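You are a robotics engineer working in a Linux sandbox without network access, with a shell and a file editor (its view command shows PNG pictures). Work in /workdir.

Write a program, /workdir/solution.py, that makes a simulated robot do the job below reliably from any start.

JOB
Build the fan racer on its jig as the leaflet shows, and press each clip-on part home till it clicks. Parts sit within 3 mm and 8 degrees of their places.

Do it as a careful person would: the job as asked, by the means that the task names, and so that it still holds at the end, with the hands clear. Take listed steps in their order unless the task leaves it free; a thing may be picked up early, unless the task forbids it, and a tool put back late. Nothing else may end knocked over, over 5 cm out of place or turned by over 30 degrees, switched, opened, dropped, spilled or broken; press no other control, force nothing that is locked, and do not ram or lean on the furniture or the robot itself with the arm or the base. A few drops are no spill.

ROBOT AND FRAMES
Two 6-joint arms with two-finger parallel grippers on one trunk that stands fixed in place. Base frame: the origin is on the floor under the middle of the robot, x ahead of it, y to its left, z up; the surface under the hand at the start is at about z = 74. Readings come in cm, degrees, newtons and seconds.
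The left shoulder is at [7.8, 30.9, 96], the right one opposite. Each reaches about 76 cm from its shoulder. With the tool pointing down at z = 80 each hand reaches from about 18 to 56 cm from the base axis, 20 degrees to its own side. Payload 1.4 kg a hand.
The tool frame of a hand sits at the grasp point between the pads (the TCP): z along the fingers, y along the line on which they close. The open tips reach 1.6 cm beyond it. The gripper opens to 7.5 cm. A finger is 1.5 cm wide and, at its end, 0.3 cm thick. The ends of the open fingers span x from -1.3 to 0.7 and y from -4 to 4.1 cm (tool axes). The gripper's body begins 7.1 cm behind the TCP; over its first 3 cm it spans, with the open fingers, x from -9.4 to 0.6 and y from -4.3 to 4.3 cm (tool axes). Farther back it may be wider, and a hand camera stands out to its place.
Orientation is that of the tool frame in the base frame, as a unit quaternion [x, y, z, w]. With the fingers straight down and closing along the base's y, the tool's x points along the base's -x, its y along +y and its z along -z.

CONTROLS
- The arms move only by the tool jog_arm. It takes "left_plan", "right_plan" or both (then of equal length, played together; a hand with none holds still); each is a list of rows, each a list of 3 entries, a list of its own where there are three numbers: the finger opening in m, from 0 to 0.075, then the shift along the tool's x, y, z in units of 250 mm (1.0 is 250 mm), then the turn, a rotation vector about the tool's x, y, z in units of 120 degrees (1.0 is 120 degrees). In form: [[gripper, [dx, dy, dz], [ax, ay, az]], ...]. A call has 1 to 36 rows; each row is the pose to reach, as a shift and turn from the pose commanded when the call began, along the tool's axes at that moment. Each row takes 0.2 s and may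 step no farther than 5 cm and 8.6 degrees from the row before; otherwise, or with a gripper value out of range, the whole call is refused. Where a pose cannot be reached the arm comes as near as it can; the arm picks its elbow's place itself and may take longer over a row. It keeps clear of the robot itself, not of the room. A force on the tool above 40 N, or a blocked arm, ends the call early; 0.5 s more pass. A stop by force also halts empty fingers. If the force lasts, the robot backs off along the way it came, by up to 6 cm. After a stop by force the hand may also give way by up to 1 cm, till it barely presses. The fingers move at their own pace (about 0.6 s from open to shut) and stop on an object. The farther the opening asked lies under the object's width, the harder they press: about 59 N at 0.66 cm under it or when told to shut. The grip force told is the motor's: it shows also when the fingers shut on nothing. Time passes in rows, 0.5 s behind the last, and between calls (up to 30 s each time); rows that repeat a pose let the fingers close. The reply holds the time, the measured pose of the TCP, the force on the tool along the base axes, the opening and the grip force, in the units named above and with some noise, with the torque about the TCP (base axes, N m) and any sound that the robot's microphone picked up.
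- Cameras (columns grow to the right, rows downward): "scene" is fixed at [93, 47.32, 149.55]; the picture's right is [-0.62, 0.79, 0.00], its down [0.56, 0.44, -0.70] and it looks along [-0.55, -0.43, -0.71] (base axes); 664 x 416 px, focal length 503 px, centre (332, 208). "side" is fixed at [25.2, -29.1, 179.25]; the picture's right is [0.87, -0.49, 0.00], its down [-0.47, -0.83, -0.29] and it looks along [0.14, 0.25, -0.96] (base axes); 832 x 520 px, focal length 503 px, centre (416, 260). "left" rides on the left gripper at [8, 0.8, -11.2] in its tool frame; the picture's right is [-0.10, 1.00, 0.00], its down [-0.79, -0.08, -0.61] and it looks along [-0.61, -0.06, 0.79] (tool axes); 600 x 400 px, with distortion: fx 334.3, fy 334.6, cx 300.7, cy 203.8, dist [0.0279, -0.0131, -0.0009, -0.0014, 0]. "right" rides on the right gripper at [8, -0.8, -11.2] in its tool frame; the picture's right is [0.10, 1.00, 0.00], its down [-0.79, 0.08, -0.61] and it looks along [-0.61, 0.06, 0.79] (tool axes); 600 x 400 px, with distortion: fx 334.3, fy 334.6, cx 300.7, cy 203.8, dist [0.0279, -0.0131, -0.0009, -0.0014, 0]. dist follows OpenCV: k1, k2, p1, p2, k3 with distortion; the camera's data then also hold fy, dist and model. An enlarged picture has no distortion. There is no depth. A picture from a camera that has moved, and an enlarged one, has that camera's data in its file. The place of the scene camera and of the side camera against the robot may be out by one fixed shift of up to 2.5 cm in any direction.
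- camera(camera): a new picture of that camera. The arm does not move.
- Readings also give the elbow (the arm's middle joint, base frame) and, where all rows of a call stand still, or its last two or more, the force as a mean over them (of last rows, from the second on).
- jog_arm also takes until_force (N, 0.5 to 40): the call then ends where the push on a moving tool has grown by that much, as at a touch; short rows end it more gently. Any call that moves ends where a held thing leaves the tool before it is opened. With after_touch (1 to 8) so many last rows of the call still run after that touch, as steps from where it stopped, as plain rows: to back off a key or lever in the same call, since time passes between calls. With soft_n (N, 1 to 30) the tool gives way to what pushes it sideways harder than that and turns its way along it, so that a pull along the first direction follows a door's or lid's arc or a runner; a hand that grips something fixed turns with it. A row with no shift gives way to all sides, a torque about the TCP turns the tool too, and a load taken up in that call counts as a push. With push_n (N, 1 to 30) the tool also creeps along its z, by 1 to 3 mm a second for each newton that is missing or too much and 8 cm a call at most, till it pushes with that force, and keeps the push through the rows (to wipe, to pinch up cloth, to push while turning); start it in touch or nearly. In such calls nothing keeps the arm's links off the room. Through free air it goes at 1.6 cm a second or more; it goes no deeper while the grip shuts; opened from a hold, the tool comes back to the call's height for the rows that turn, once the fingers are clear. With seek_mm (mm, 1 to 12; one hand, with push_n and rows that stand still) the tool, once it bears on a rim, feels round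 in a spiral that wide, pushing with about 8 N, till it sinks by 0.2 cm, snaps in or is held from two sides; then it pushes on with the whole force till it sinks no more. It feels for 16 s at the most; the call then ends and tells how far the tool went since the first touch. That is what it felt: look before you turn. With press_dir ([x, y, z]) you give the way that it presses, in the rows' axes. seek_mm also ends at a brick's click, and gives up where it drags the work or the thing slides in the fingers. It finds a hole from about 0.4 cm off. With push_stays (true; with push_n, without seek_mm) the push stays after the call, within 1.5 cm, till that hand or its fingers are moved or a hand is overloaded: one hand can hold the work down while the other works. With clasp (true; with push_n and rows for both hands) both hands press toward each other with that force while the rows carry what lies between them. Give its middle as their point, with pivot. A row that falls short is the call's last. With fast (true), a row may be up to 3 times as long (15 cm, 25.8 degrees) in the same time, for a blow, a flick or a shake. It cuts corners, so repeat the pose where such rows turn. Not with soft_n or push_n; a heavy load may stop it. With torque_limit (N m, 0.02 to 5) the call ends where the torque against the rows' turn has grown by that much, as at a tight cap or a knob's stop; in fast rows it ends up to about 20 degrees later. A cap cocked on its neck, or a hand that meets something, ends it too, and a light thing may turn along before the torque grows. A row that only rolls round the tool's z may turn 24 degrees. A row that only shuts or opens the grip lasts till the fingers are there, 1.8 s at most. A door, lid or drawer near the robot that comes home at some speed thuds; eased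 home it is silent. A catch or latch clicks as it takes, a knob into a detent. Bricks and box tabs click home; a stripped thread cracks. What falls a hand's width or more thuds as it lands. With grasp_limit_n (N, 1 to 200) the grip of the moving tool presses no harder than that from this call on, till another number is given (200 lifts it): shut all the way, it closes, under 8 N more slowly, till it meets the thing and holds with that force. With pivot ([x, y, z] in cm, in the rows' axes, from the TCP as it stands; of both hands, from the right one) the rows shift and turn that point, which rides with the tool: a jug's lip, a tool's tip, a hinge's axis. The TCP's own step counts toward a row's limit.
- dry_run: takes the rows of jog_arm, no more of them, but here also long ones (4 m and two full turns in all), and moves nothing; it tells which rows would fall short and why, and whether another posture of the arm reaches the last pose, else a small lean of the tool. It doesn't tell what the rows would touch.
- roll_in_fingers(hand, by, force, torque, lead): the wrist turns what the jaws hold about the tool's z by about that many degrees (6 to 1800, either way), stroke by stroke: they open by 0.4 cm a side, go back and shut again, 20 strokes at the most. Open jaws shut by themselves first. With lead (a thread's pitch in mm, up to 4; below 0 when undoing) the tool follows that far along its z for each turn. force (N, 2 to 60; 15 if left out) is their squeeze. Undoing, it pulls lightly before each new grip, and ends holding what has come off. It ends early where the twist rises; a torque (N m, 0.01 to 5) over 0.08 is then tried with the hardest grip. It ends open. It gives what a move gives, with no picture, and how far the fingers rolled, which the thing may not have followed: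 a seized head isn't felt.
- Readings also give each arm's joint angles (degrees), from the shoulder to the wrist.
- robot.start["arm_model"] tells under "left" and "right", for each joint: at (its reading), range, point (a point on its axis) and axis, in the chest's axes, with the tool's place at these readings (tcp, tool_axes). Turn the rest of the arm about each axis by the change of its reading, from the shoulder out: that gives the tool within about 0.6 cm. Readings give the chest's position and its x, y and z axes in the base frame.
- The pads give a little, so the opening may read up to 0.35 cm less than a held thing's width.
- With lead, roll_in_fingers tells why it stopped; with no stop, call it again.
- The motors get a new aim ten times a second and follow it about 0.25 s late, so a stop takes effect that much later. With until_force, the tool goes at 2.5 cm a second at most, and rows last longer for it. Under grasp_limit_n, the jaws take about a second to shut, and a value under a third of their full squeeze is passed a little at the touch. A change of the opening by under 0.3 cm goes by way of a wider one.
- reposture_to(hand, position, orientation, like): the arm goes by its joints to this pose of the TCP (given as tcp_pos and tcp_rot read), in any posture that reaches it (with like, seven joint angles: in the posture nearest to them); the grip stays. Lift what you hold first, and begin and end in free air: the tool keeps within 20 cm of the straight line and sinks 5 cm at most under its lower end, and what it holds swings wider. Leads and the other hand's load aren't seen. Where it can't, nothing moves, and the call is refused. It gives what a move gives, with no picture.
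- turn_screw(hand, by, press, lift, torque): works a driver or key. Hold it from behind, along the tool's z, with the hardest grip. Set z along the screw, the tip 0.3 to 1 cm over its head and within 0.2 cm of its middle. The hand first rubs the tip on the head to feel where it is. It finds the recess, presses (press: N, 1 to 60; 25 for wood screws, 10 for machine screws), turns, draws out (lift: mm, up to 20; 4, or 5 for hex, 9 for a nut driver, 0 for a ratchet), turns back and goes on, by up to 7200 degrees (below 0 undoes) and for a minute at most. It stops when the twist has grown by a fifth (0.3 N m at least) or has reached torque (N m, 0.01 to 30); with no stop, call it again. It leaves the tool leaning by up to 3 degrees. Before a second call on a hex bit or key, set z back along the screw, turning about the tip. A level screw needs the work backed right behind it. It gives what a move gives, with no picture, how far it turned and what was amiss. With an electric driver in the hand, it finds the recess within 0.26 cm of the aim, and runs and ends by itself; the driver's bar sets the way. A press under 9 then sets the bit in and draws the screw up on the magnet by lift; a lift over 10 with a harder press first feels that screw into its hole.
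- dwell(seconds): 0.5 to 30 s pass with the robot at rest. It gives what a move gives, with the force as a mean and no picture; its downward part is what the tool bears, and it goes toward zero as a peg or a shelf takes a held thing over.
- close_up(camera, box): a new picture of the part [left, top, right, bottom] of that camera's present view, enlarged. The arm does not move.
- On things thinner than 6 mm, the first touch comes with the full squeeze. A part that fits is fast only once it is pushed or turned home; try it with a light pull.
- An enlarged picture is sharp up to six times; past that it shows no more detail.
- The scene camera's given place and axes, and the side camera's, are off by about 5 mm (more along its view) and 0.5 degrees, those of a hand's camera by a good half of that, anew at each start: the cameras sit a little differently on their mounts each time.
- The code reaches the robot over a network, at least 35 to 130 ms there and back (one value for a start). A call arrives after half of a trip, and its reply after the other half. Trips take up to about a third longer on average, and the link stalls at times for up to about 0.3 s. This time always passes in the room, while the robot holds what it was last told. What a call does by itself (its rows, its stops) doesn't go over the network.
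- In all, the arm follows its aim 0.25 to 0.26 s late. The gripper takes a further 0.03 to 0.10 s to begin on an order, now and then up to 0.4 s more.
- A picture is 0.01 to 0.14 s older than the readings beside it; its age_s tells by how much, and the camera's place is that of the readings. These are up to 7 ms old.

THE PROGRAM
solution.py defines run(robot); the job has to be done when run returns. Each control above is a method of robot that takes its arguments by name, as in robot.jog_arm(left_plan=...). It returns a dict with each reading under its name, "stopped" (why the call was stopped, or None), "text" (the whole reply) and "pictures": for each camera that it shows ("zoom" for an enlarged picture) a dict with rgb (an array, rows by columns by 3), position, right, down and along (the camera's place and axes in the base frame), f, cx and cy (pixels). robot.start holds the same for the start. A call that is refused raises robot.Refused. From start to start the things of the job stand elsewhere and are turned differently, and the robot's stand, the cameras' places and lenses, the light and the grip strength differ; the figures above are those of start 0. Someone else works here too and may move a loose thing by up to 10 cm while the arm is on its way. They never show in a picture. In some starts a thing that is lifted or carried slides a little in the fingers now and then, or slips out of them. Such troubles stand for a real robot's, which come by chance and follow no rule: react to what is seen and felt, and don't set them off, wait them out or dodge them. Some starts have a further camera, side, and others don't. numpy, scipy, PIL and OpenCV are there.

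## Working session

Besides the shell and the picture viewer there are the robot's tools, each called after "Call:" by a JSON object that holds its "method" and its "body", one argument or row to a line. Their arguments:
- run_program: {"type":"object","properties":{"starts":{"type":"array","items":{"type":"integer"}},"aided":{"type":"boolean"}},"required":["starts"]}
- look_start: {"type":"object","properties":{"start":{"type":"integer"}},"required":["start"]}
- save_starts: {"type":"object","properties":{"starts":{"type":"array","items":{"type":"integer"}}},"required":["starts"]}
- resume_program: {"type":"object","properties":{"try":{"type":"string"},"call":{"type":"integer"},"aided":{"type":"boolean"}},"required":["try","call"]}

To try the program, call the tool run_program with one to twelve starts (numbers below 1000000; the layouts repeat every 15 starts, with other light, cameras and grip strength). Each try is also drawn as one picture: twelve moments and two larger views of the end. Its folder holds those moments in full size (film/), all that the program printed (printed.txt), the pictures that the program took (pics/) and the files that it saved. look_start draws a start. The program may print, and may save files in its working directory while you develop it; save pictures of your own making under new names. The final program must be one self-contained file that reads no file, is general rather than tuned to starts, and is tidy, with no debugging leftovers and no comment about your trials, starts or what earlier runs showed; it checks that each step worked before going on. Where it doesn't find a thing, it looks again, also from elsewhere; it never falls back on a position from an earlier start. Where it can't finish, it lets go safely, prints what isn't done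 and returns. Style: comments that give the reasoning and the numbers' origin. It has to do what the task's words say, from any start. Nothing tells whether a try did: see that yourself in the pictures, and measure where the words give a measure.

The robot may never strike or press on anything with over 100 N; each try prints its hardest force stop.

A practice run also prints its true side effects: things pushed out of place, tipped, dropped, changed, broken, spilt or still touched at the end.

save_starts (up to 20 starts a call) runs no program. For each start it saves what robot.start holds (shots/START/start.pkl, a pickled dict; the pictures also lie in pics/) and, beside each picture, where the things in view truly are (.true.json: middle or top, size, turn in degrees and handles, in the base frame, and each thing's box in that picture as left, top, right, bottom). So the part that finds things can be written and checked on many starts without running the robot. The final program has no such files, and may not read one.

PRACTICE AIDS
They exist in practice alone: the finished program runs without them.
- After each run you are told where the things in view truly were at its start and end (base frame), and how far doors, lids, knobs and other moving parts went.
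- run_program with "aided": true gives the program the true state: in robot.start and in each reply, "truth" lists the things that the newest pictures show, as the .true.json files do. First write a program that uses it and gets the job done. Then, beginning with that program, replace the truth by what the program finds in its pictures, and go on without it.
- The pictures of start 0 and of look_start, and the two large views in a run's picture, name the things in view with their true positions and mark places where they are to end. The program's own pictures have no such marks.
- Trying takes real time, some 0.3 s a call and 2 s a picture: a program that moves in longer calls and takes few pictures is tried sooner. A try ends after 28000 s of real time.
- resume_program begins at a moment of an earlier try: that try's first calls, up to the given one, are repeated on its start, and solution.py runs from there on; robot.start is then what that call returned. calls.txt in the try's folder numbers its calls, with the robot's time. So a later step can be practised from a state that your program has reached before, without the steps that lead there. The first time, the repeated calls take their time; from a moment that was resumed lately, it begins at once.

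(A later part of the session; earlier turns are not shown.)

```bash
cd /workdir; cat src/h_job.py
```

```text
# ---------------------------------------------------------------------------------------------
# The hands' work on one part: taking it, carrying it, and setting it down or in.
# ---------------------------------------------------------------------------------------------
GIVE = 0.027        # cm that the readings run ahead of the tool for each newton that it bears


def pressing(seat):
    """The way to press on a seat. The chassis lies loose in its jig, so a level push leans downward too."""
    return -seat[:3, 2] - 0.3 * (1 - seat[2, 2]) * EZ


class Hands(Bench):
    @property
    def clips_due(self):
        return sum(part.step is not None and KINDS[part.kind].clips for part in self.parts)

    def lying(self, part, cm, degrees):
        """The belief that a part lies about where it was seen; if that is flat, it has the height of what is under it."""
        T = part.node.T
        lowest = apply(T, part.shape.hull)[:, 2].min()
        level = min((MAT_Z, TABLE_Z), key=lambda z: abs(z - lowest))
        side = np.abs(T[2, :3]).argmax()
        if abs(T[2, side]) < 0.9985 or abs(lowest - level) > 0.25:
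            return Node(T, spread=spread_of(degrees, cm))
        T = pose(aligning(T[:3, side] * np.sign(T[2, side]), EZ) @ T[:3, :3], T[:3, 3])
        T[2, 3] += level - apply(T, part.shape.hull)[:, 2].min()
        return Node(T, spread=spread_of((0.4, 0.4, degrees), (cm, cm, 0.025)))

    def opening_round(self, part, tool, width, least):
        """An opening that puts the fingers about half way between a part and whatever is beside it."""
        spares = np.arange(0.1, 2.05, 0.1)
        clear = self.space(part).clearance(gripper_points(np.array([tool] * len(spares)), width + 2 * spares, 0)[0], 1)
        room = spares[np.logical_and.accumulate(clear > min(clear[0], 0) - 0.05)].max()
        return min(width + 2 * max(0.55 * room + 0.05, least), WIDEST)

    def take(self, part, route):
        """Grips a part as the route has it, measuring it twice on the way there and once more in the fingers."""
        cost, arm, self.grasp = route.start
        tool, width, kind = route.grasps.tool[self.grasp], route.grasps.width[self.grasp], route.kind
        _, alike, room = (a.item() for a in route.takes(arm, part.node.T[None], tool[None], width))
        planned, tool = part.node.T, kind.alike[alike] @ tool
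        stance = lambda back: kind.rolled_as(part.node.T, planned) @ tool @ shift(*back * BACK)
        arm.opening = self.opening_round(part, stance(0), width, route.TAKING_SPARE)
        self.log(f" take {arm.side} cost {cost:.1f} w {width:.2f}/{arm.opening:.1f} room {room} weak {route.grasps.weakness[self.grasp]:.1f} tilt {deg(np.arccos(-(planned @ tool)[2, 2])):.0f}", end="")  #D
        self.travel(arm, stance(6.5))
        part.sure = False
        for back, cm, degrees in ((2.5, 0.25, 4), (0, 0.12, 2)):
            support = self.measure(part, self.lying(part, cm, degrees))
            cm, degrees = kind.off(part.node.T, planned)
            self.log(f" [{support:.2f} {cm:.2f} {degrees:.0f}]", end="")  #D
            if support < 0.17 or cm > 0.7 or degrees > 12:
                raise Trouble(f"the {part.kind} doesn't lie as it did")
            self.check(arm.move(stance(back), 2.5 if back else 1.0))
        off = arm.settle(stance(0), stance(0)[:3, :3] @ BACK, 0.12)
        self.check(arm.grip(width - 0.8))       # this far under its width gives the full squeeze
        self.log(f" off {off:.2f} width {arm.width}", end="")  #D
        if abs(arm.width - width + 0.12) > 0.4:
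            raise Trouble(f"the fingers didn't shut on the {part.kind} as they should")
        arm.flex.unsettle(0.1)
        support = self.measure(part, Node(part.node.T, spread=spread_of(2.5, (0.12, 0.12, 0.05))))
        # From here on the part's frame is that of the look-alike which was gripped.
        part.node = Node(kind.rolled_as(part.node.T, planned) @ kind.alike[alike])
        self.held, self.width = part, arm.width
        self.hold = self.first_hold = inv(arm.tool @ arm.eye) @ part.node.T
        self.log(f" sup {support:.2f} in hand", self.show(gap(route.grasps.tool[self.grasp], inv(arm.eye @ self.hold))), self.shots)  #D

    def stance(self, goal):
        """The tool's pose that puts the held part at a goal."""
        return goal @ inv(self.arm.eye @ self.hold)

    def felt(self, goal):
        """Where the arm's readings put the held part, in the frame of a goal."""
        return (inv(goal) @ self.arm.tool @ self.arm.eye @ self.hold)[:3, 3]

    def look_held(self):
        """Finds the hand's place and the part's in the hand. Returns whether the part has slid in the fingers.

        One camera tells distance poorly, so along its line of sight the part is believed to be as it was gripped,
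        when the ground told its height. If it slides, it does so downward, and turns about the line between the pads."""
        arm, part, view = self.arm, self.held, self.hand_view()
        views, start, fits = [view, self.closer(view, part.centre, part.shape.radius + 1.0)], view.eye.T, []
        sight, down, across = unit(self.first_hold[:3, 3]), start[2, :3], arm.eye[1, :3]
        steady = spread_of(1.0, (0.07, 0.07, 0.03), aligning(EZ, sight))
        sliding = spread_of(2.0, 0.12) + spread_of(0, (0, 0, 0.5), aligning(EZ, down)) + spread_of((0, 0, 12), 0, aligning(EZ, across))
        part.weight = 1.0
        for spread, reaches in ((steady, (0.3, 0.15, 0.08, 0.06)), (sliding, (1.0, 0.6, 0.3, 0.15, 0.08, 0.06))):
            view.eye.T, part.node = start, Node(start @ self.hold, 100, 100)
            fit = Fit(views, self.things, reaches, Tie(view.eye, part.node, self.first_hold, spread))
            hold = KINDS[part.kind].rolled_as(inv(view.eye.T) @ part.node.T, self.first_hold)
            fits.append((fit.support(part)[0], hold, view.eye.T, view.eye.spread, fit))
            cm, degrees = apart(hold, self.first_hold)
            if fits[0][0] > 0.4 and cm < 0.13 and degrees < 2.5:
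                break
        slid = (cm > 0.2 or degrees > 3) and fits[-1][0] > fits[0][0] + 0.03
        support, self.hold, view.eye.T, view.eye.spread, fit = fits[-1 if slid else 0]
        part.node, part.weight = Node(view.eye.T @ self.hold), 0
        self.watch(fit, views)  #D
        arm.flex.learn(view.slopes, view.eye)
        self.log(f" h{support:.2f}", end="")  #D
        if slid:
            self.log(f" SLID {fits[0][0]:.2f}", self.show(gap(inv(arm.eye @ self.hold), inv(arm.eye @ self.first_hold))), self.shots)  #D
            self.first_hold = self.hold
        if support < 0.12:
            raise Trouble(f"the {part.kind} isn't in the fingers as it was")
        return slid

    def let_go(self):
        """Opens the fingers as far as there is room, and draws them back."""
        arm, part, tool = self.arm, self.held, self.arm.tool
        opening = self.opening_round(part, tool, arm.width + 0.12, Route.PUTTING_SPARE)
        part.node, part.sure, self.held = Node(tool @ arm.eye @ self.hold), False, None
        arm.grip(opening)
        self.log(f" open +{(opening - self.width) / 2:.2f} jump %.2f,%.2f,%.2f" % tuple((inv(tool) @ arm.tool)[:3, 3]), end="")  #D
        self.check(arm.move(tool @ shift(*4.5 * BACK), 1.0))

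    def set_down(self, goal):
        part = self.held
        self.check(self.arm.move(self.stance(moved(goal, -0.1 * EZ)), 1.0))
        self.let_go()
        part.node = Node(goal)
        support = self.measure(part, self.lying(part, 0.2, 4))
        cm, degrees = KINDS[part.kind].off(part.node.T, goal)
        self.log(f" set down at {apply(inv(self.mat), goal[:3, 3]).round()} tilt {deg(np.arccos(min(goal[2, 2], 1))):.0f} sup {support:.2f}", self.show(gap(part.node.T, goal)), self.shots)  #D
        part.sure = support > 0.33 and cm < 0.4 and degrees < 6 and goal[2, 2] > 0.999

    def line_up(self, goal):
        """Brings the held part to a pose (a function, since what it is to meet is measured anew at each look),
        till it is seen within a millimetre of it."""
        arm = self.arm
        self.check(arm.move(self.stance(goal() @ shift(0, 0, 0.3))))
        self.look_held()
        for _ in range(4):
            self.check(arm.move(self.stance(goal())))
            arm.settle(self.stance(goal()), goal()[:3, 2], 0.06, (arm.eye @ self.hold)[:3, 3])
            self.look_held()
            self.log(" (%.2f,%.2f)" % tuple(self.felt(goal())[:2]), end="")  #D
            if norm(self.felt(goal())[:2]) < 0.09:
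                return

    def press(self, goal, snaps):
        """Bears on the held part ever harder, till it clicks or is home; or till it shows that it stands on
        something, or slides away. One that has snapped in is never pulled at, even if some clip has popped."""
        arm, kind, force = self.arm, KINDS[self.held.kind], 0
        for harder in (3, 6, 10, 15, 20, None):
            height = self.felt(goal)[2] + GIVE * force
            self.log(f" F{force}:%.2f,%.2f,{height:.2f}" % tuple(self.felt(goal)[:2]), end="")  #D
            home = self.robot.clicks > self.clips_due if kind.clips else height < 0.2 + kind.drop
            stuck = force >= 6 and height > (kind.lead - 0.3 if kind.clips else 0)
            if home or stuck or height < -0.4 or harder is None or arm.reply["stopped"]:
                break
            force = harder
            arm.push(force * pressing(goal), apply(goal, (0, 0, 0.4)))
        if home and kind.snug:
            force = 4
            arm.push(force * pressing(goal) + kind.snug * goal[:3, 0], apply(goal, (0, 0, 0.4)))
            self.log(" snug %.2f,%.2f,%.2f" % tuple(self.felt(goal)), end="")  #D
        if force or arm.reply["stopped"]:
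            arm.push(np.zeros(3), goal[:3, 3])
            arm.flex.unsettle(0.1)
        return home or kind.clips and self.robot.snaps > snaps and height < kind.lead - 0.25

    def insert(self, goal):
        """Feels the held part into its seat. A peg finds its hole from about 1.5 mm off; after each miss the
        next try aims at the place that is then the likeliest."""
        arm, lead = self.arm, KINDS[self.held.kind].lead
        spots = np.mgrid[-10:11, -10:11].reshape(2, -1).T * 0.05
        catch = lambda aim, blur: 1 / (1 + np.exp((norm(spots - aim, axis=-1) - 0.15) / blur))
        odds, aim = (1 + (norm(spots, axis=1) / 0.28) ** 2) ** -3.0, np.zeros(2)
        for _ in range(7):
            self.log(f"  in {aim}", end="")  #D
            snaps = self.robot.snaps
            self.line_up(lambda: goal() @ shift(*aim, lead + 0.25))
            arm.move(self.stance(goal() @ shift(*aim, -0.1)), 0.5)
            tried = self.felt(goal())[:2]
            home = self.press(goal(), snaps)
            self.log(" HOME" if home else " miss", self.shots)  #D
            if home:
                return True
            odds *= (1 - 0.7 * catch(aim, 0.03)) * (1 - 0.6 * catch(tried, 0.03))
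            aim = spots[(catch(spots[:, None], 0.05) @ odds).argmax()]
            self.check(arm.move(self.stance(goal() @ shift(*self.felt(goal())[:2], lead + 0.6)), 0.7))
        return False

    def prod(self, part):
        """Presses a part that sits in its seat home with the shut fingertips: on its top, or on what lies over it."""
        seat, space = part.node.T, self.space()
        back, start = seat[:3, 2], apply(seat, (0.6 * (part.kind == "fin"), 0, 10))     # the fin's blade leans back
        point = start - back * cast(start, -back[None], [(t.shape, t.node.T) for t in self.things])[0][0]
        tools = SIGHT_LINES.copy()
        corners = np.array([(x, y, TIP) for x in (-0.58, 0.6) for y in (-0.3, 0.3)]) @ tools[:, :3, :3].swapaxes(1, 2)
        foremost = np.exp(-corners @ back / 0.06)[..., None]
        tools[:, :3, 3] = point + 0.4 * back - (foremost * corners).sum(1) / foremost.sum(1)
        costs = {arm: stance_costs(arm, space, tools, np.zeros(len(tools)), 0, 3 * back)[0] for arm in self.arms}
        arm = min(costs, key=lambda a: costs[a].min() + (a is not self.arm))
        self.log(f" prod {part.kind} {arm.side} {costs[arm].min():.1f}", end="")  #D
        if not np.isfinite(costs[arm].min()):
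            return
        tool, arm.opening = tools[costs[arm].argmin()], 0.0
        self.travel(arm, moved(tool, 3 * back), space)
        for stand_off in (0.4, 0):
            self.look()
            self.check(arm.move(moved(tool, stand_off * back)))
        arm.settle(tool, back, 0.1)
        arm.move(moved(tool, -0.5 * back), 0.5)
        for force in (4, 8, 13):
            self.log(" %.2f,%.2f,%.2f" % tuple((arm.tool[:3, 3] - tool[:3, 3]) @ seat[:3, :3]), end="")  #D
            if self.robot.clicks >= self.clips_due or arm.reply["stopped"] or apart(arm.tool, tool)[0] > 1.1:       # else it has slid off
                break
            arm.push(force * pressing(seat), point)
        arm.push(np.zeros(3), point)
        self.check(arm.move(moved(arm.tool, 3 * back), 1.0))
        self.log("", self.shots)  #D

    def recover(self):
        """Gets the hand clear after a step has gone wrong. A part that has left the fingers lies about under them."""
        arm, part = self.arm, self.held
        if part and arm.width < self.width - min(0.3, self.width / 2):
            self.held, part.sure = None, False
            part.node = Node(arm.tool @ arm.eye @ self.hold)
            part.node = Node(moved(part.node.T, (MAT_Z + 1 - part.centre[2]) * EZ))
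        if self.held:
            arm.move(moved(arm.tool, 2 * EZ))
        else:
            if arm.width > arm.opening + 0.2:       # the fingers press on something
                arm.grip(arm.width + 1.2)
            arm.move(arm.tool @ shift(*4 * BACK * (arm.tool[2, 3] < MAT_Z + 10)), 1.0)
```

```bash
cd /workdir; cat src/i_run.py; cat dev/dbg.py
```

```text
# ---------------------------------------------------------------------------------------------
# The job
# ---------------------------------------------------------------------------------------------
class Job(Hands):
    def begin(self):
        """A fixed camera tells roughly where the mat is; all else is seen from the hands."""
        pictures = self.robot.start["pictures"]
        fixed = [camera for camera in ("scene", "side") if camera in pictures]
        self.lay_out(max((find_mat(pictures[camera]) for camera in fixed), key=lambda pair: pair[0])[1])
        space = self.space(unknown=apply(self.mat, [(-20, -48, 0), (22, 48, 0)]))
        for arm in self.arms[::-1]:
            self.calibrate(arm, space)
        self.survey(self.mat[:3, 3], 100)
        self.lost.clear()

    def placed(self, step):
        return next((part for part in self.parts if part.step == step), None)

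    def seat(self, step):
        """The propeller goes on the shaft, wherever the motor has come to lie in its tray; all else has its place on the chassis."""
        kind, seat = STEPS[step]
        if kind != "propeller":
            return self.car @ seat
        motor = next(part for part in self.parts if part.kind == "motor")
        return motor.node.T @ inv(STEPS[motor.step][1]) @ seat

    def loose(self, kind):
        """The loose parts of a kind. One that was lost is looked for near its last place, and then all over the table."""
        while self.lost:
            point = self.lost.pop()
            if self.missing():
                self.survey(point, 13)
        if not any(part.kind == kind and part.step is None for part in self.parts):
            self.parts = [part for part in self.parts if part.sure or part.step is not None]     # one may have been taken for another
            self.survey(self.mat[:3, 3], 100)
        found = [part for part in self.parts if part.kind == kind and part.step is None]
        if not found:
            self.shunned.clear()
            raise Trouble(f"no {kind} is to be found")
        return found

    def route(self, part, seat, *without, keep_from=()):
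        return Route(self.arms, self.space(part, *without), self.mat, part, seat, keep_from)

    def in_the_way(self, part, seat, cost):
        """A loose part that had better be put aside before this one is taken, if there is one."""
        ends = np.array([part.centre, seat[:3, 3]])
        distance = lambda other: norm(ends - other.centre, axis=1).min() - other.shape.radius
        near = sorted((other for other in self.parts if other is not part and other.step is None and distance(other) < 9), key=distance)
        if cost < 16 or not near or not self.route(part, seat, *near).start[0] < cost - 8:
            return None
        return min(near[:4], key=lambda other: min(self.route(part, seat, other).start[0], 1000) + distance(other) / 10)

    def carry(self, route, step=None):
        """Brings the held part to the seat of a step, or else to a place on the mat; tells whether it is home."""
        arm, part = self.arm, self.held
        for _ in range(5):
            plan = route.goal(arm, self.stance(np.eye(4)), self.grasp, step is not None)
            goal, at_seat = plan or (self.taken_from, False)
            self.travel(arm, self.stance(goal @ shift(0, 0, 4) if at_seat else moved(goal, 3 * EZ)))
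            if self.look_held():
                continue
            if not at_seat:
                self.set_down(goal)
                return False
            spin = inv(route.seat) @ goal
            if self.insert(lambda: self.seat(step) @ spin):
                self.let_go()
                part.node, part.clipped = Node(self.seat(step) @ spin), route.kind.clips
                return True
            self.check(arm.move(self.stance(goal @ shift(0, 0, 4))))
            step = None
        raise Trouble(f"the {part.kind} keeps sliding in the fingers")

    def fetch(self, part, route, step=None):
        self.take(part, route)
        self.taken_from, self.last_route = part.node.T, route
        self.check(self.arm.move(moved(self.arm.tool, 4 * EZ)))
        return self.carry(route, step)

    def gauge(self, part, seat):
        """Measures a part that lies in its bay from three sides, as one view doesn't tell a tilt of two degrees."""
        views, part.node = [], Node(seat)
        for _ in range(3):
            view = self.look_at(part.centre, part.shape.radius, views)
            views.append(self.closer(view, part.centre, part.shape.radius + 0.8))
            views[-1].eye = Node(view.eye.T, 0.05, 0.1)
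        part.node, part.weight = Node(seat, spread=spread_of((1, 3, 3), (0.2, 0.12, 0.15), seat[:3, :3])), 1.0
        fit = Fit(views, self.things, (0.5, 0.25, 0.12, 0.06))
        self.watch(fit, views)  #D
        self.log(f" gauge {fit.support(part)[0]:.2f}", self.show(gap(inv(seat) @ part.node.T, np.eye(4))), self.shots)  #D
        part.node, part.weight = Node(part.node.T), 0
        return fit.support(part)[0]

    def accept(self, part, step):
        """Takes a part as done if it is seen in its seat. Pegs and cradles leave it no way to be a little off;
        in a bay, one end may rest on the rim. One that has clicked serves as a landmark from then on."""
        kind, seat = KINDS[part.kind], self.seat(step)
        seat = min(seat @ kind.spins, key=lambda T: apart(T, part.node.T)[1])
        cm, degrees = kind.off(part.node.T, seat)
        self.log(f" accept {cm:.2f} {degrees:.1f}", self.show(gap(inv(seat) @ part.node.T, np.eye(4))), self.shots)  #D
        fine = cm < 0.55 and degrees < 10 or part.clipped and self.robot.clicks > self.clips_due
        if fine and kind.snug:
            seen = self.gauge(part, seat) > 0.2
            heights = apply(inv(seat) @ part.node.T, (2 * EX, -2 * EX))[:, 2]
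            fine = seen and heights.max() < 0.16 and np.ptp(heights) < 0.13
        if fine:
            part.step = step
            part.node, part.weight = Node(seat if kind.clips else part.node.T), 0.5 * kind.clips
        return fine

    def mend(self, point):
        """Sees to it that as many clips hold as there are parts with one. The ear doesn't tell which one
        has popped, so those nearest to where the hand has worked are pressed first."""
        clipping = [part for part in self.parts if part.step is not None and KINDS[part.kind].clips]
        clipping.sort(key=lambda part: norm(part.node.T[:3, 3] - point))
        for part in clipping[:3] * 2 + clipping[3:]:
            if self.robot.clicks < self.clips_due:
                self.prod(part)
        for part in clipping:       # one may have come off its pegs
            if self.robot.clicks < self.clips_due:
                step, part.step, part.weight, part.clipped = part.step, None, 0, False
                self.inspect(part)
                self.accept(part, step)

    def attempt(self, step):
        """One go at a step: it may get the part to its seat, or only nearer to that."""
        kind = STEPS[step][0]
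        if kind == "propeller":     # the clamp may have shifted the motor; the looks with the propeller in hand refine this
            motor = next(part for part in self.parts if part.kind == "motor")
            if not motor.node.free:
                self.gauge(motor, self.seat(motor.step))
                motor.node, motor.weight = Node(motor.node.T, spread=spread_of(0.5, 0.04)), 1.0
        candidates, seat = self.loose(kind), self.seat(step)
        part = candidates[0]
        if len(candidates) > 1:
            part = min(candidates, key=lambda p: min(self.route(p, seat).start[0], 1000) * (norm(p.centre - seat[:3, 3]) > 2.5))
        if not part.sure:
            self.inspect(part)
            if self.lost or norm(part.node.T[:3, 3] - seat[:3, 3]) < 0.55 and self.accept(part, step):
                return
        part.clipped = False
        route = self.route(part, seat)
        blocker = self.in_the_way(part, seat, route.start[0])
        if blocker:
            self.log(" aside", blocker.kind)  #D
            if not blocker.sure:
                self.inspect(blocker)
            its_seat = self.car @ next(T for other, T in STEPS if other == blocker.kind)
            part, route, step = blocker, self.route(blocker, its_seat, keep_from=[part.centre, seat[:3, 3]]), None
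        if not np.isfinite(route.start[0]):
            part.sure = False
            raise Trouble(f"the {part.kind} can't be gripped where it lies")
        if self.fetch(part, route, step):
            support = self.measure(part, Node(part.node.T, 0.15, 2))
            self.log(f" end {support:.2f}", end="")  #D
            if support > 0.2 or self.robot.clicks > self.clips_due:
                self.accept(part, step)

    def work(self):
        """Goes at the first step that isn't done, again and again; ten goes at one step are the most."""
        goes, step = [0] * len(STEPS), 0
        while goes[step] < 10:
            try:
                if self.held:
                    self.carry(self.last_route)
                self.mend(self.seat(step)[:3, 3])
                left = [k for k in range(len(STEPS)) if not self.placed(k)]
                if not left and self.robot.clicks >= self.clips_due:
                    return
                step = min(left, default=step)
                if not goes[step]: self.log(f"STEP {step} {STEPS[step][0]} t={self.arm.reply['time']:.0f} cpu={time.process_time():.0f}")  #D
                if left:
                    self.attempt(step)
            except (Trouble, self.robot.refused) as trouble:
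                self.log(" TROUBLE", trouble, self.shots)  #D
                self.recover()
            goes[step] += 1

    def leave(self):
        if self.held:
            self.carry(self.last_route)
        for arm in self.arms:
            self.park(arm, self.space())


def run(robot):
    job = Job(robot)
    try:
        job.begin()
        job.work()
        job.leave()
    except (Trouble, robot.Refused) as trouble:
        print("Gave up:", trouble)
    left = [kind for step, (kind, _) in enumerate(STEPS) if not job.placed(step)]
    if job.robot.clicks < job.clips_due:
        print("A clip has popped and couldn't be pressed home again.")
    print("Not fitted: " + ", ".join(left) if left else "The fan racer is built.")

import pickle,traceback
np.set_printoptions(suppress=True,precision=2,linewidth=170)
def _draw(view,fit):
    im=np.ascontiguousarray(np.clip(view.rgb[...,::-1],0,255).astype(np.uint8))
    for m in (fit.marks if fit else []):
        if m.view is view:
            px=view.pixels(apply(m.thing.node.T,m.points))
            for p,a in zip(px,m.agreed):
                c=(0,255,0) if a>.4 else (0,255,255) if a>.1 else (0,0,255)
                cv2.circle(im,tuple(int(v) for v in np.round((p-.5)*8)),5,c,-1,cv2.LINE_AA,3)
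    return np.ascontiguousarray(im[::-1,::-1]) if view.hand is not None else im
def _watch(self,fit,views,first=0):
    self.shots+=not first
    for k,v in enumerate(views): cv2.imwrite(f'w{self.shots:03d}_{k+first}.jpg',_draw(v,fit),[cv2.IMWRITE_JPEG_QUALITY,85])
def LOG(*a,**k):
    with open('log.txt','a') as f: print(*a,file=f,**k)
Bench.watch,Bench.shots,Bench.log=_watch,0,staticmethod(LOG)
Bench.show=lambda self,g:"%.1f,%.1f,%.1f° %.2f,%.2f,%.2f"%(*deg(g[:3]),*g[3:])
_run=run
def run(robot):
    try: _run(robot)
    except Exception: LOG(traceback.format_exc()); print(traceback.format_exc()[-300:])
    LOG('END cpu',time.process_time())
```

```bash
cd /workdir; cat src/d_arm.py
```

```text
# ---------------------------------------------------------------------------------------------
# The arms. Their joints here are: azimuth, shoulder, elbow, wrist pitch, wrist side and roll (degrees).
# ---------------------------------------------------------------------------------------------
# The links' sizes follow from the robot's arm model. The limits keep some degrees from the joints' ends,
# and the elbow away from the stretched arm.
SIDES = dict(left=1, right=-1)
UPPER_ARM, FOREARM, CRANK, WRIST_LINK = 26.4, 25.224, 13.762, 7.4
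WRIST_TO_TCP = np.array([4.4, 0, 16.63])
LOWEST, HIGHEST = np.array([-95, -40, 30, -85, -80, -114]), np.array([95, 110, 165, 85, 80, 114])
# Friction: a joint comes to rest this far behind its aim when it has turned down, or up (measured in free air).
LAG = np.array([[-0.22, -1.08, -0.55, -0.45, -0.41, -0.35], [0.25, 0.78, 0.68, 0.45, 0.41, 0.35]])
STIFFNESS = np.array([80, 80, 80, 10, 10, 10])      # N m per radian that a joint is held off its aim
WIDEST = 7.5


def shoulder_of(side):
    return np.array([6.0, 30.0 * SIDES[side], 96.0])


def forward(side, joints):
    """The tool's pose at some joint angles, and how it turns and shifts per degree of each."""
    azimuth, shoulder, elbow, pitch, lean, roll = np.moveaxis(rad(joints), -1, 0)[..., None]
    out, across = np.cos(azimuth) * EX + np.sin(azimuth) * EY, np.cos(azimuth) * EY - np.sin(azimuth) * EX
    toward = lambda angle: np.sin(angle) * out + np.cos(angle) * EZ
    link = toward(shoulder + elbow + pitch)
    steps = [0 * out + shoulder_of(side), 2 * out, UPPER_ARM * toward(shoulder),
             FOREARM * toward(shoulder + elbow - rad(CRANK)), WRIST_LINK * link, 0 * out]
    hinges = np.cumsum(np.stack(steps, -2), -2)
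    z, level = np.cos(lean) * link + np.sin(lean) * across, np.cross(across, link)
    x = np.cos(roll) * level + np.sin(roll) * np.cross(z, level)
    T = np.zeros(x.shape[:-1] + (4, 4)) + np.eye(4)
    T[..., :3, :3] = np.stack([x, np.cross(z, x), z], -1)
    T[..., :3, 3] = hinges[..., 5, :] + T[..., :3, :3] @ WRIST_TO_TCP
    axes = np.stack([0 * out + EZ, across, across, across, -level, z], -2)
    rates = np.concatenate([axes, np.cross(axes, T[..., None, :3, 3] - hinges)], -1)
    return T, rad(np.swapaxes(rates, -1, -2))


def inverse(side, T):
    """The joint angles for some tool poses; out of reach, the elbow comes out stretched."""
    x, z = T[..., :3, 0], T[..., :3, 2]
    wrist = T[..., :3, 3] - T[..., :3, :3] @ WRIST_TO_TCP - shoulder_of(side)
    out = unit(wrist * (1, 1, 0))
    across = np.cross(EZ, out)
    dot = lambda a, b: (a * b).sum(-1)
    link = unit(z - dot(z, across)[..., None] * across)
    far, high = dot(wrist - WRIST_LINK * link, out) - 2, (wrist - WRIST_LINK * link)[..., 2]
    bend = np.arccos(np.clip((far ** 2 + high ** 2 - UPPER_ARM ** 2 - FOREARM ** 2) / (2 * UPPER_ARM * FOREARM), -1, 1))
    shoulder = np.arctan2(far, high) - np.arctan2(FOREARM * np.sin(bend), UPPER_ARM + FOREARM * np.cos(bend))
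    elbow, level = bend + rad(CRANK), np.cross(across, link)
    pitch = np.arctan2(dot(link, out), link[..., 2]) % (2 * np.pi) - shoulder - elbow
    return deg(np.stack([np.arctan2(out[..., 1], out[..., 0]), shoulder, elbow, pitch, np.arcsin(np.clip(dot(z, across), -1, 1)),
                         np.arctan2(dot(x, np.cross(z, level)), dot(x, level))], -1))


def leeway(joints):
    """How many degrees the joint that is nearest to its limit has left."""
    return np.minimum(joints - LOWEST, HIGHEST - joints).min(-1)


class Flex:
    """How an arm's true pose differs from its readings, learnt by a Kalman filter from its camera.

    Each joint is off by a constant, by its sag, by a gain, by the play in its gears and by a remainder
    that is forgotten as the arm moves on. The robot's place and the tool's mount are a little off too."""

    def __init__(self, side):
        self.side = side
        self.values = np.zeros(42)
        self.values[18:24] = (-0.15, 0, 0, 0, -0.1, -0.1)
        self.rest = np.array([0.1, 0.12, 0.15, 0.2, 0.2, 0.25])
        self.spread = np.diag(np.r_[[2] * 6, 0.01, [0.8] * 4, 0.01, [0.2] * 6, [0.06] * 6, self.rest,
                                    0.003, 0.003, 0.01, 1.5, 1.5, 0.7, [0.005] * 3, [0.3] * 3] ** 2)

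    def features(self, joints, slack):
        levers = deg(forward(self.side, joints)[1][..., 5, :]) / (1, 50, 30, 15, 15, 15)
        terms = (1, levers, rad(joints - (0, 30, 90, 45, 0, 0)), slack, 1)
        return np.stack(np.broadcast_arrays(*terms), -2)

    def bend(self, joints, slack=0):
        return (self.features(joints, slack) * self.values[:30].reshape(5, 6)).sum(-2)

    @property
    def play(self):
        return self.values[18:24]

    def mounts(self):
        return nudged(np.eye(4), self.values[30:36]), nudged(np.eye(4), self.values[36:])

    def tool(self, angles):
        """The tool's true pose at some true joint angles."""
        stand, mount = self.mounts()
        return stand @ forward(self.side, angles)[0] @ mount

    def angles(self, T):
        stand, mount = self.mounts()
        return inverse(self.side, inv(stand) @ T @ inv(mount))

    def slopes(self, joints, slack, point):
        """How a frame that rides on the tool at this point turns and shifts with each of the values."""
        T, rates = forward(self.side, joints + self.bend(joints, slack))
        carried = lambda arm: np.block([[np.eye(3), np.zeros((3, 3))], [-skew(arm), np.eye(3)]])
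        arm = T[:3, :3] @ point
        by_joints = np.hstack([rates * row for row in self.features(joints, slack)])
        return carried(arm) @ np.c_[by_joints, carried(T[:3, 3]), np.kron(np.eye(2), T[:3, :3])]

    def forget(self, travel):
        """The remainder is new after some 25 degrees of travel."""
        kept = np.ones(42)
        kept[24:30] = np.exp(-travel / 25)
        self.values *= kept
        self.spread *= np.outer(kept, kept)
        self.spread[24:30, 24:30] += np.diag(self.rest ** 2 * (1 - kept[24:30] ** 2))

    def unsettle(self, degrees):
        self.spread[24:30, 24:30] += np.diag((self.rest / self.rest[0] * degrees) ** 2)

    def learn(self, slopes, node):
        """Takes in what a fit has made of a node whose prior came from these slopes."""
        expected = slopes @ self.spread @ slopes.T
        gain = self.spread @ slopes.T @ np.linalg.inv(expected)
        self.values += gain @ gap(node.T, node.prior)
        self.spread -= gain @ (expected - node.spread) @ gain.T


class Arm:
    """One arm, steered by its true joint angles: the readings plus what Flex adds to them."""

    def __init__(self, robot, side):
        self.robot, self.side, self.flex = robot, side, Flex(side)
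        self.opening, self.slack, self.aim = WIDEST, np.zeros(6), None
        self.joints = inverse(side, self.pose_in(robot.start))
        self.note(robot.start)
        self.eye_read = inv(self.pose_in(robot.start)) @ camera_pose(robot.start["pictures"][side])
        self.eye = self.eye_read.copy()

    def pose_in(self, reply):
        return pose(Rotation.from_quat(reply[f"{self.side}_tcp_rot"]).as_matrix(), reply[f"{self.side}_tcp_pos"])

    def note_pose(self, T):
        joints = inverse(self.side, T)
        self.slack = np.clip(self.slack + (joints - self.joints) / 0.15, -1, 1)     # the play is about 0.15 degrees each way
        self.flex.forget(norm(joints - self.joints))
        self.joints = joints

    def note(self, reply):
        self.note_pose(self.pose_in(reply))
        self.width, self.force = reply[f"{self.side}_width"], np.array(reply[f"{self.side}_wrist_force"])
        self.reply = reply
        return reply

    @property
    def angles(self):
        return self.joints + self.flex.bend(self.joints, self.slack)

    @property
    def tool(self):
        return self.flex.tool(self.angles)

    def readings_for(self, angles):
        return angles - self.flex.bend(angles - self.flex.bend(angles))

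    @property
    def astray(self):
        """Whether it has come to rest farther from its aim than friction accounts for."""
        return self.aim is None or np.abs(inverse(self.side, self.aim) - self.joints).max() > 4

    def regain_aim(self):
        """Rows count from the last aim, which a stop leaves unknown; a move to a given pose sets it anew."""
        self.aim = forward(self.side, self.joints)[0]
        self.note(self.robot.reposture_to(hand=self.side, position=self.aim[:3, 3].tolist(),
                                          orientation=Rotation.from_matrix(self.aim[:3, :3]).as_quat().tolist()))

    def send(self, aims, **options):
        """Plays some aims (poses as the arm reads them), cut into rows that are short enough."""
        rows, last = [], self.aim
        for aim in aims:
            step = gap(aim, last)
            count = int(max(norm(step[3:]) / 4.8, deg(norm(step[:3])) / 8.3)) + 1
            rows += [nudged(last, step * k / count) for k in range(1, count)] + [aim]
            last = aim
        for first in range(0, len(rows), 36):
            chunk = rows[first:first + 36]
            plan = [[self.opening / 100, (D[:3, 3] / 25).tolist(), (deg(logr(D)) / 120).tolist()] for D in inv(self.aim) @ chunk]
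            self.aim = chunk[-1]
            self.note(self.robot.jog_arm(**{f"{self.side}_plan": plan}, **options))
            if self.reply["stopped"]:
                self.aim = None
                break
        return self.reply

    def aims_for(self, way):
        """The aims that take the joints along a way of true angles. A joint that is to move is aimed ahead
        by its friction and play; one that is to stay is aimed at the middle of its dead band."""
        aims, angles, slack = [], self.angles, self.slack
        for goal in way:
            heading = np.sign(goal - angles) * (np.abs(goal - angles) > 0.012)
            angles, slack = np.where(heading, goal, angles), np.where(heading, heading, slack)
            joints = angles - self.flex.bend(self.readings_for(angles), slack)
            aims.append(joints + LAG.mean(0) + heading * (LAG[1] - LAG[0]) / 2)
        return list(forward(self.side, np.array(aims))[0])

    def follow(self, way, rest=0, **options):
        """The first row only takes up the dead bands; else the joints would start one after the other, and the tool swerve."""
        if self.aim is None:
            self.regain_aim()
        aims = self.aims_for([self.angles + np.clip(way[0] - self.angles, -0.015, 0.015), *way])
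        return self.send(aims + aims[-1:] * rest, **options)

    def line_to(self, goal, step):
        """The true angles along the straight line to a pose, in steps that shrink toward its end."""
        start = self.tool
        twist = gap(goal, start)
        length, left = max(norm(twist[3:]), deg(norm(twist[:3])) / 3, 1e-6), [0.0]
        while left[0] + 1.5 * min(step, 0.25 + 0.7 * left[0]) < length:
            left.insert(0, left[0] + min(step, 0.25 + 0.7 * left[0]))
        return list(self.flex.angles(np.array([nudged(start, twist * (1 - d / length)) for d in left])))

    def move(self, goal, step=2.5, **options):
        return self.follow(self.line_to(goal, step), **options)

    def settle(self, goal, back, within, point=(0, 0, TIP), tries=6):
        """Comes to a pose from the direction back, till a point on the tool is within so many cm of its
        place across that direction. The joints stick and slip, so each arrival differs by about a
        millimetre; coming anew leaves them all leaning the way on."""
        lead = np.zeros(3)
        for attempt in range(tries + 1):
            miss = apply(goal, point) - apply(self.tool, point)
            along = miss @ back
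            off = norm(miss - along * back)
            if attempt == tries or (off < within * (1 + 0.12 * attempt) and abs(along) < 0.15):
                return off
            lead += miss * (0.4 if attempt else 0)
            self.follow(self.flex.angles(np.array([moved(goal, lead + back * d) for d in (0.5, 0.5, 0.25, 0)])))

    def push(self, force, point, rows=2):
        """Bears on what the hand touches with a force that acts at a point. Each joint is aimed beyond where it
        is by its share of the load; an aim straight beyond the tool would make the soft wrist shove sideways."""
        if self.aim is None:
            self.regain_aim()
        load = np.r_[np.cross(point - self.tool[:3, 3], force), force] / 100
        lean, friction = deg(load @ deg(forward(self.side, self.angles)[1]) / STIFFNESS), (LAG[1] - LAG[0]) / 2
        aim = forward(self.side, self.joints + LAG.mean(0) + lean + np.clip(lean, -friction, friction))[0]
        return self.send([nudged(self.aim, gap(aim, self.aim) * k / rows) for k in range(1, rows + 1)])

    def grip(self, opening, **options):
        """Sets the fingers and waits for them."""
        self.opening = float(np.clip(opening, 0, WIDEST))
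        if self.aim is None:
            self.regain_aim()
        return self.send([self.aim], **options)
```

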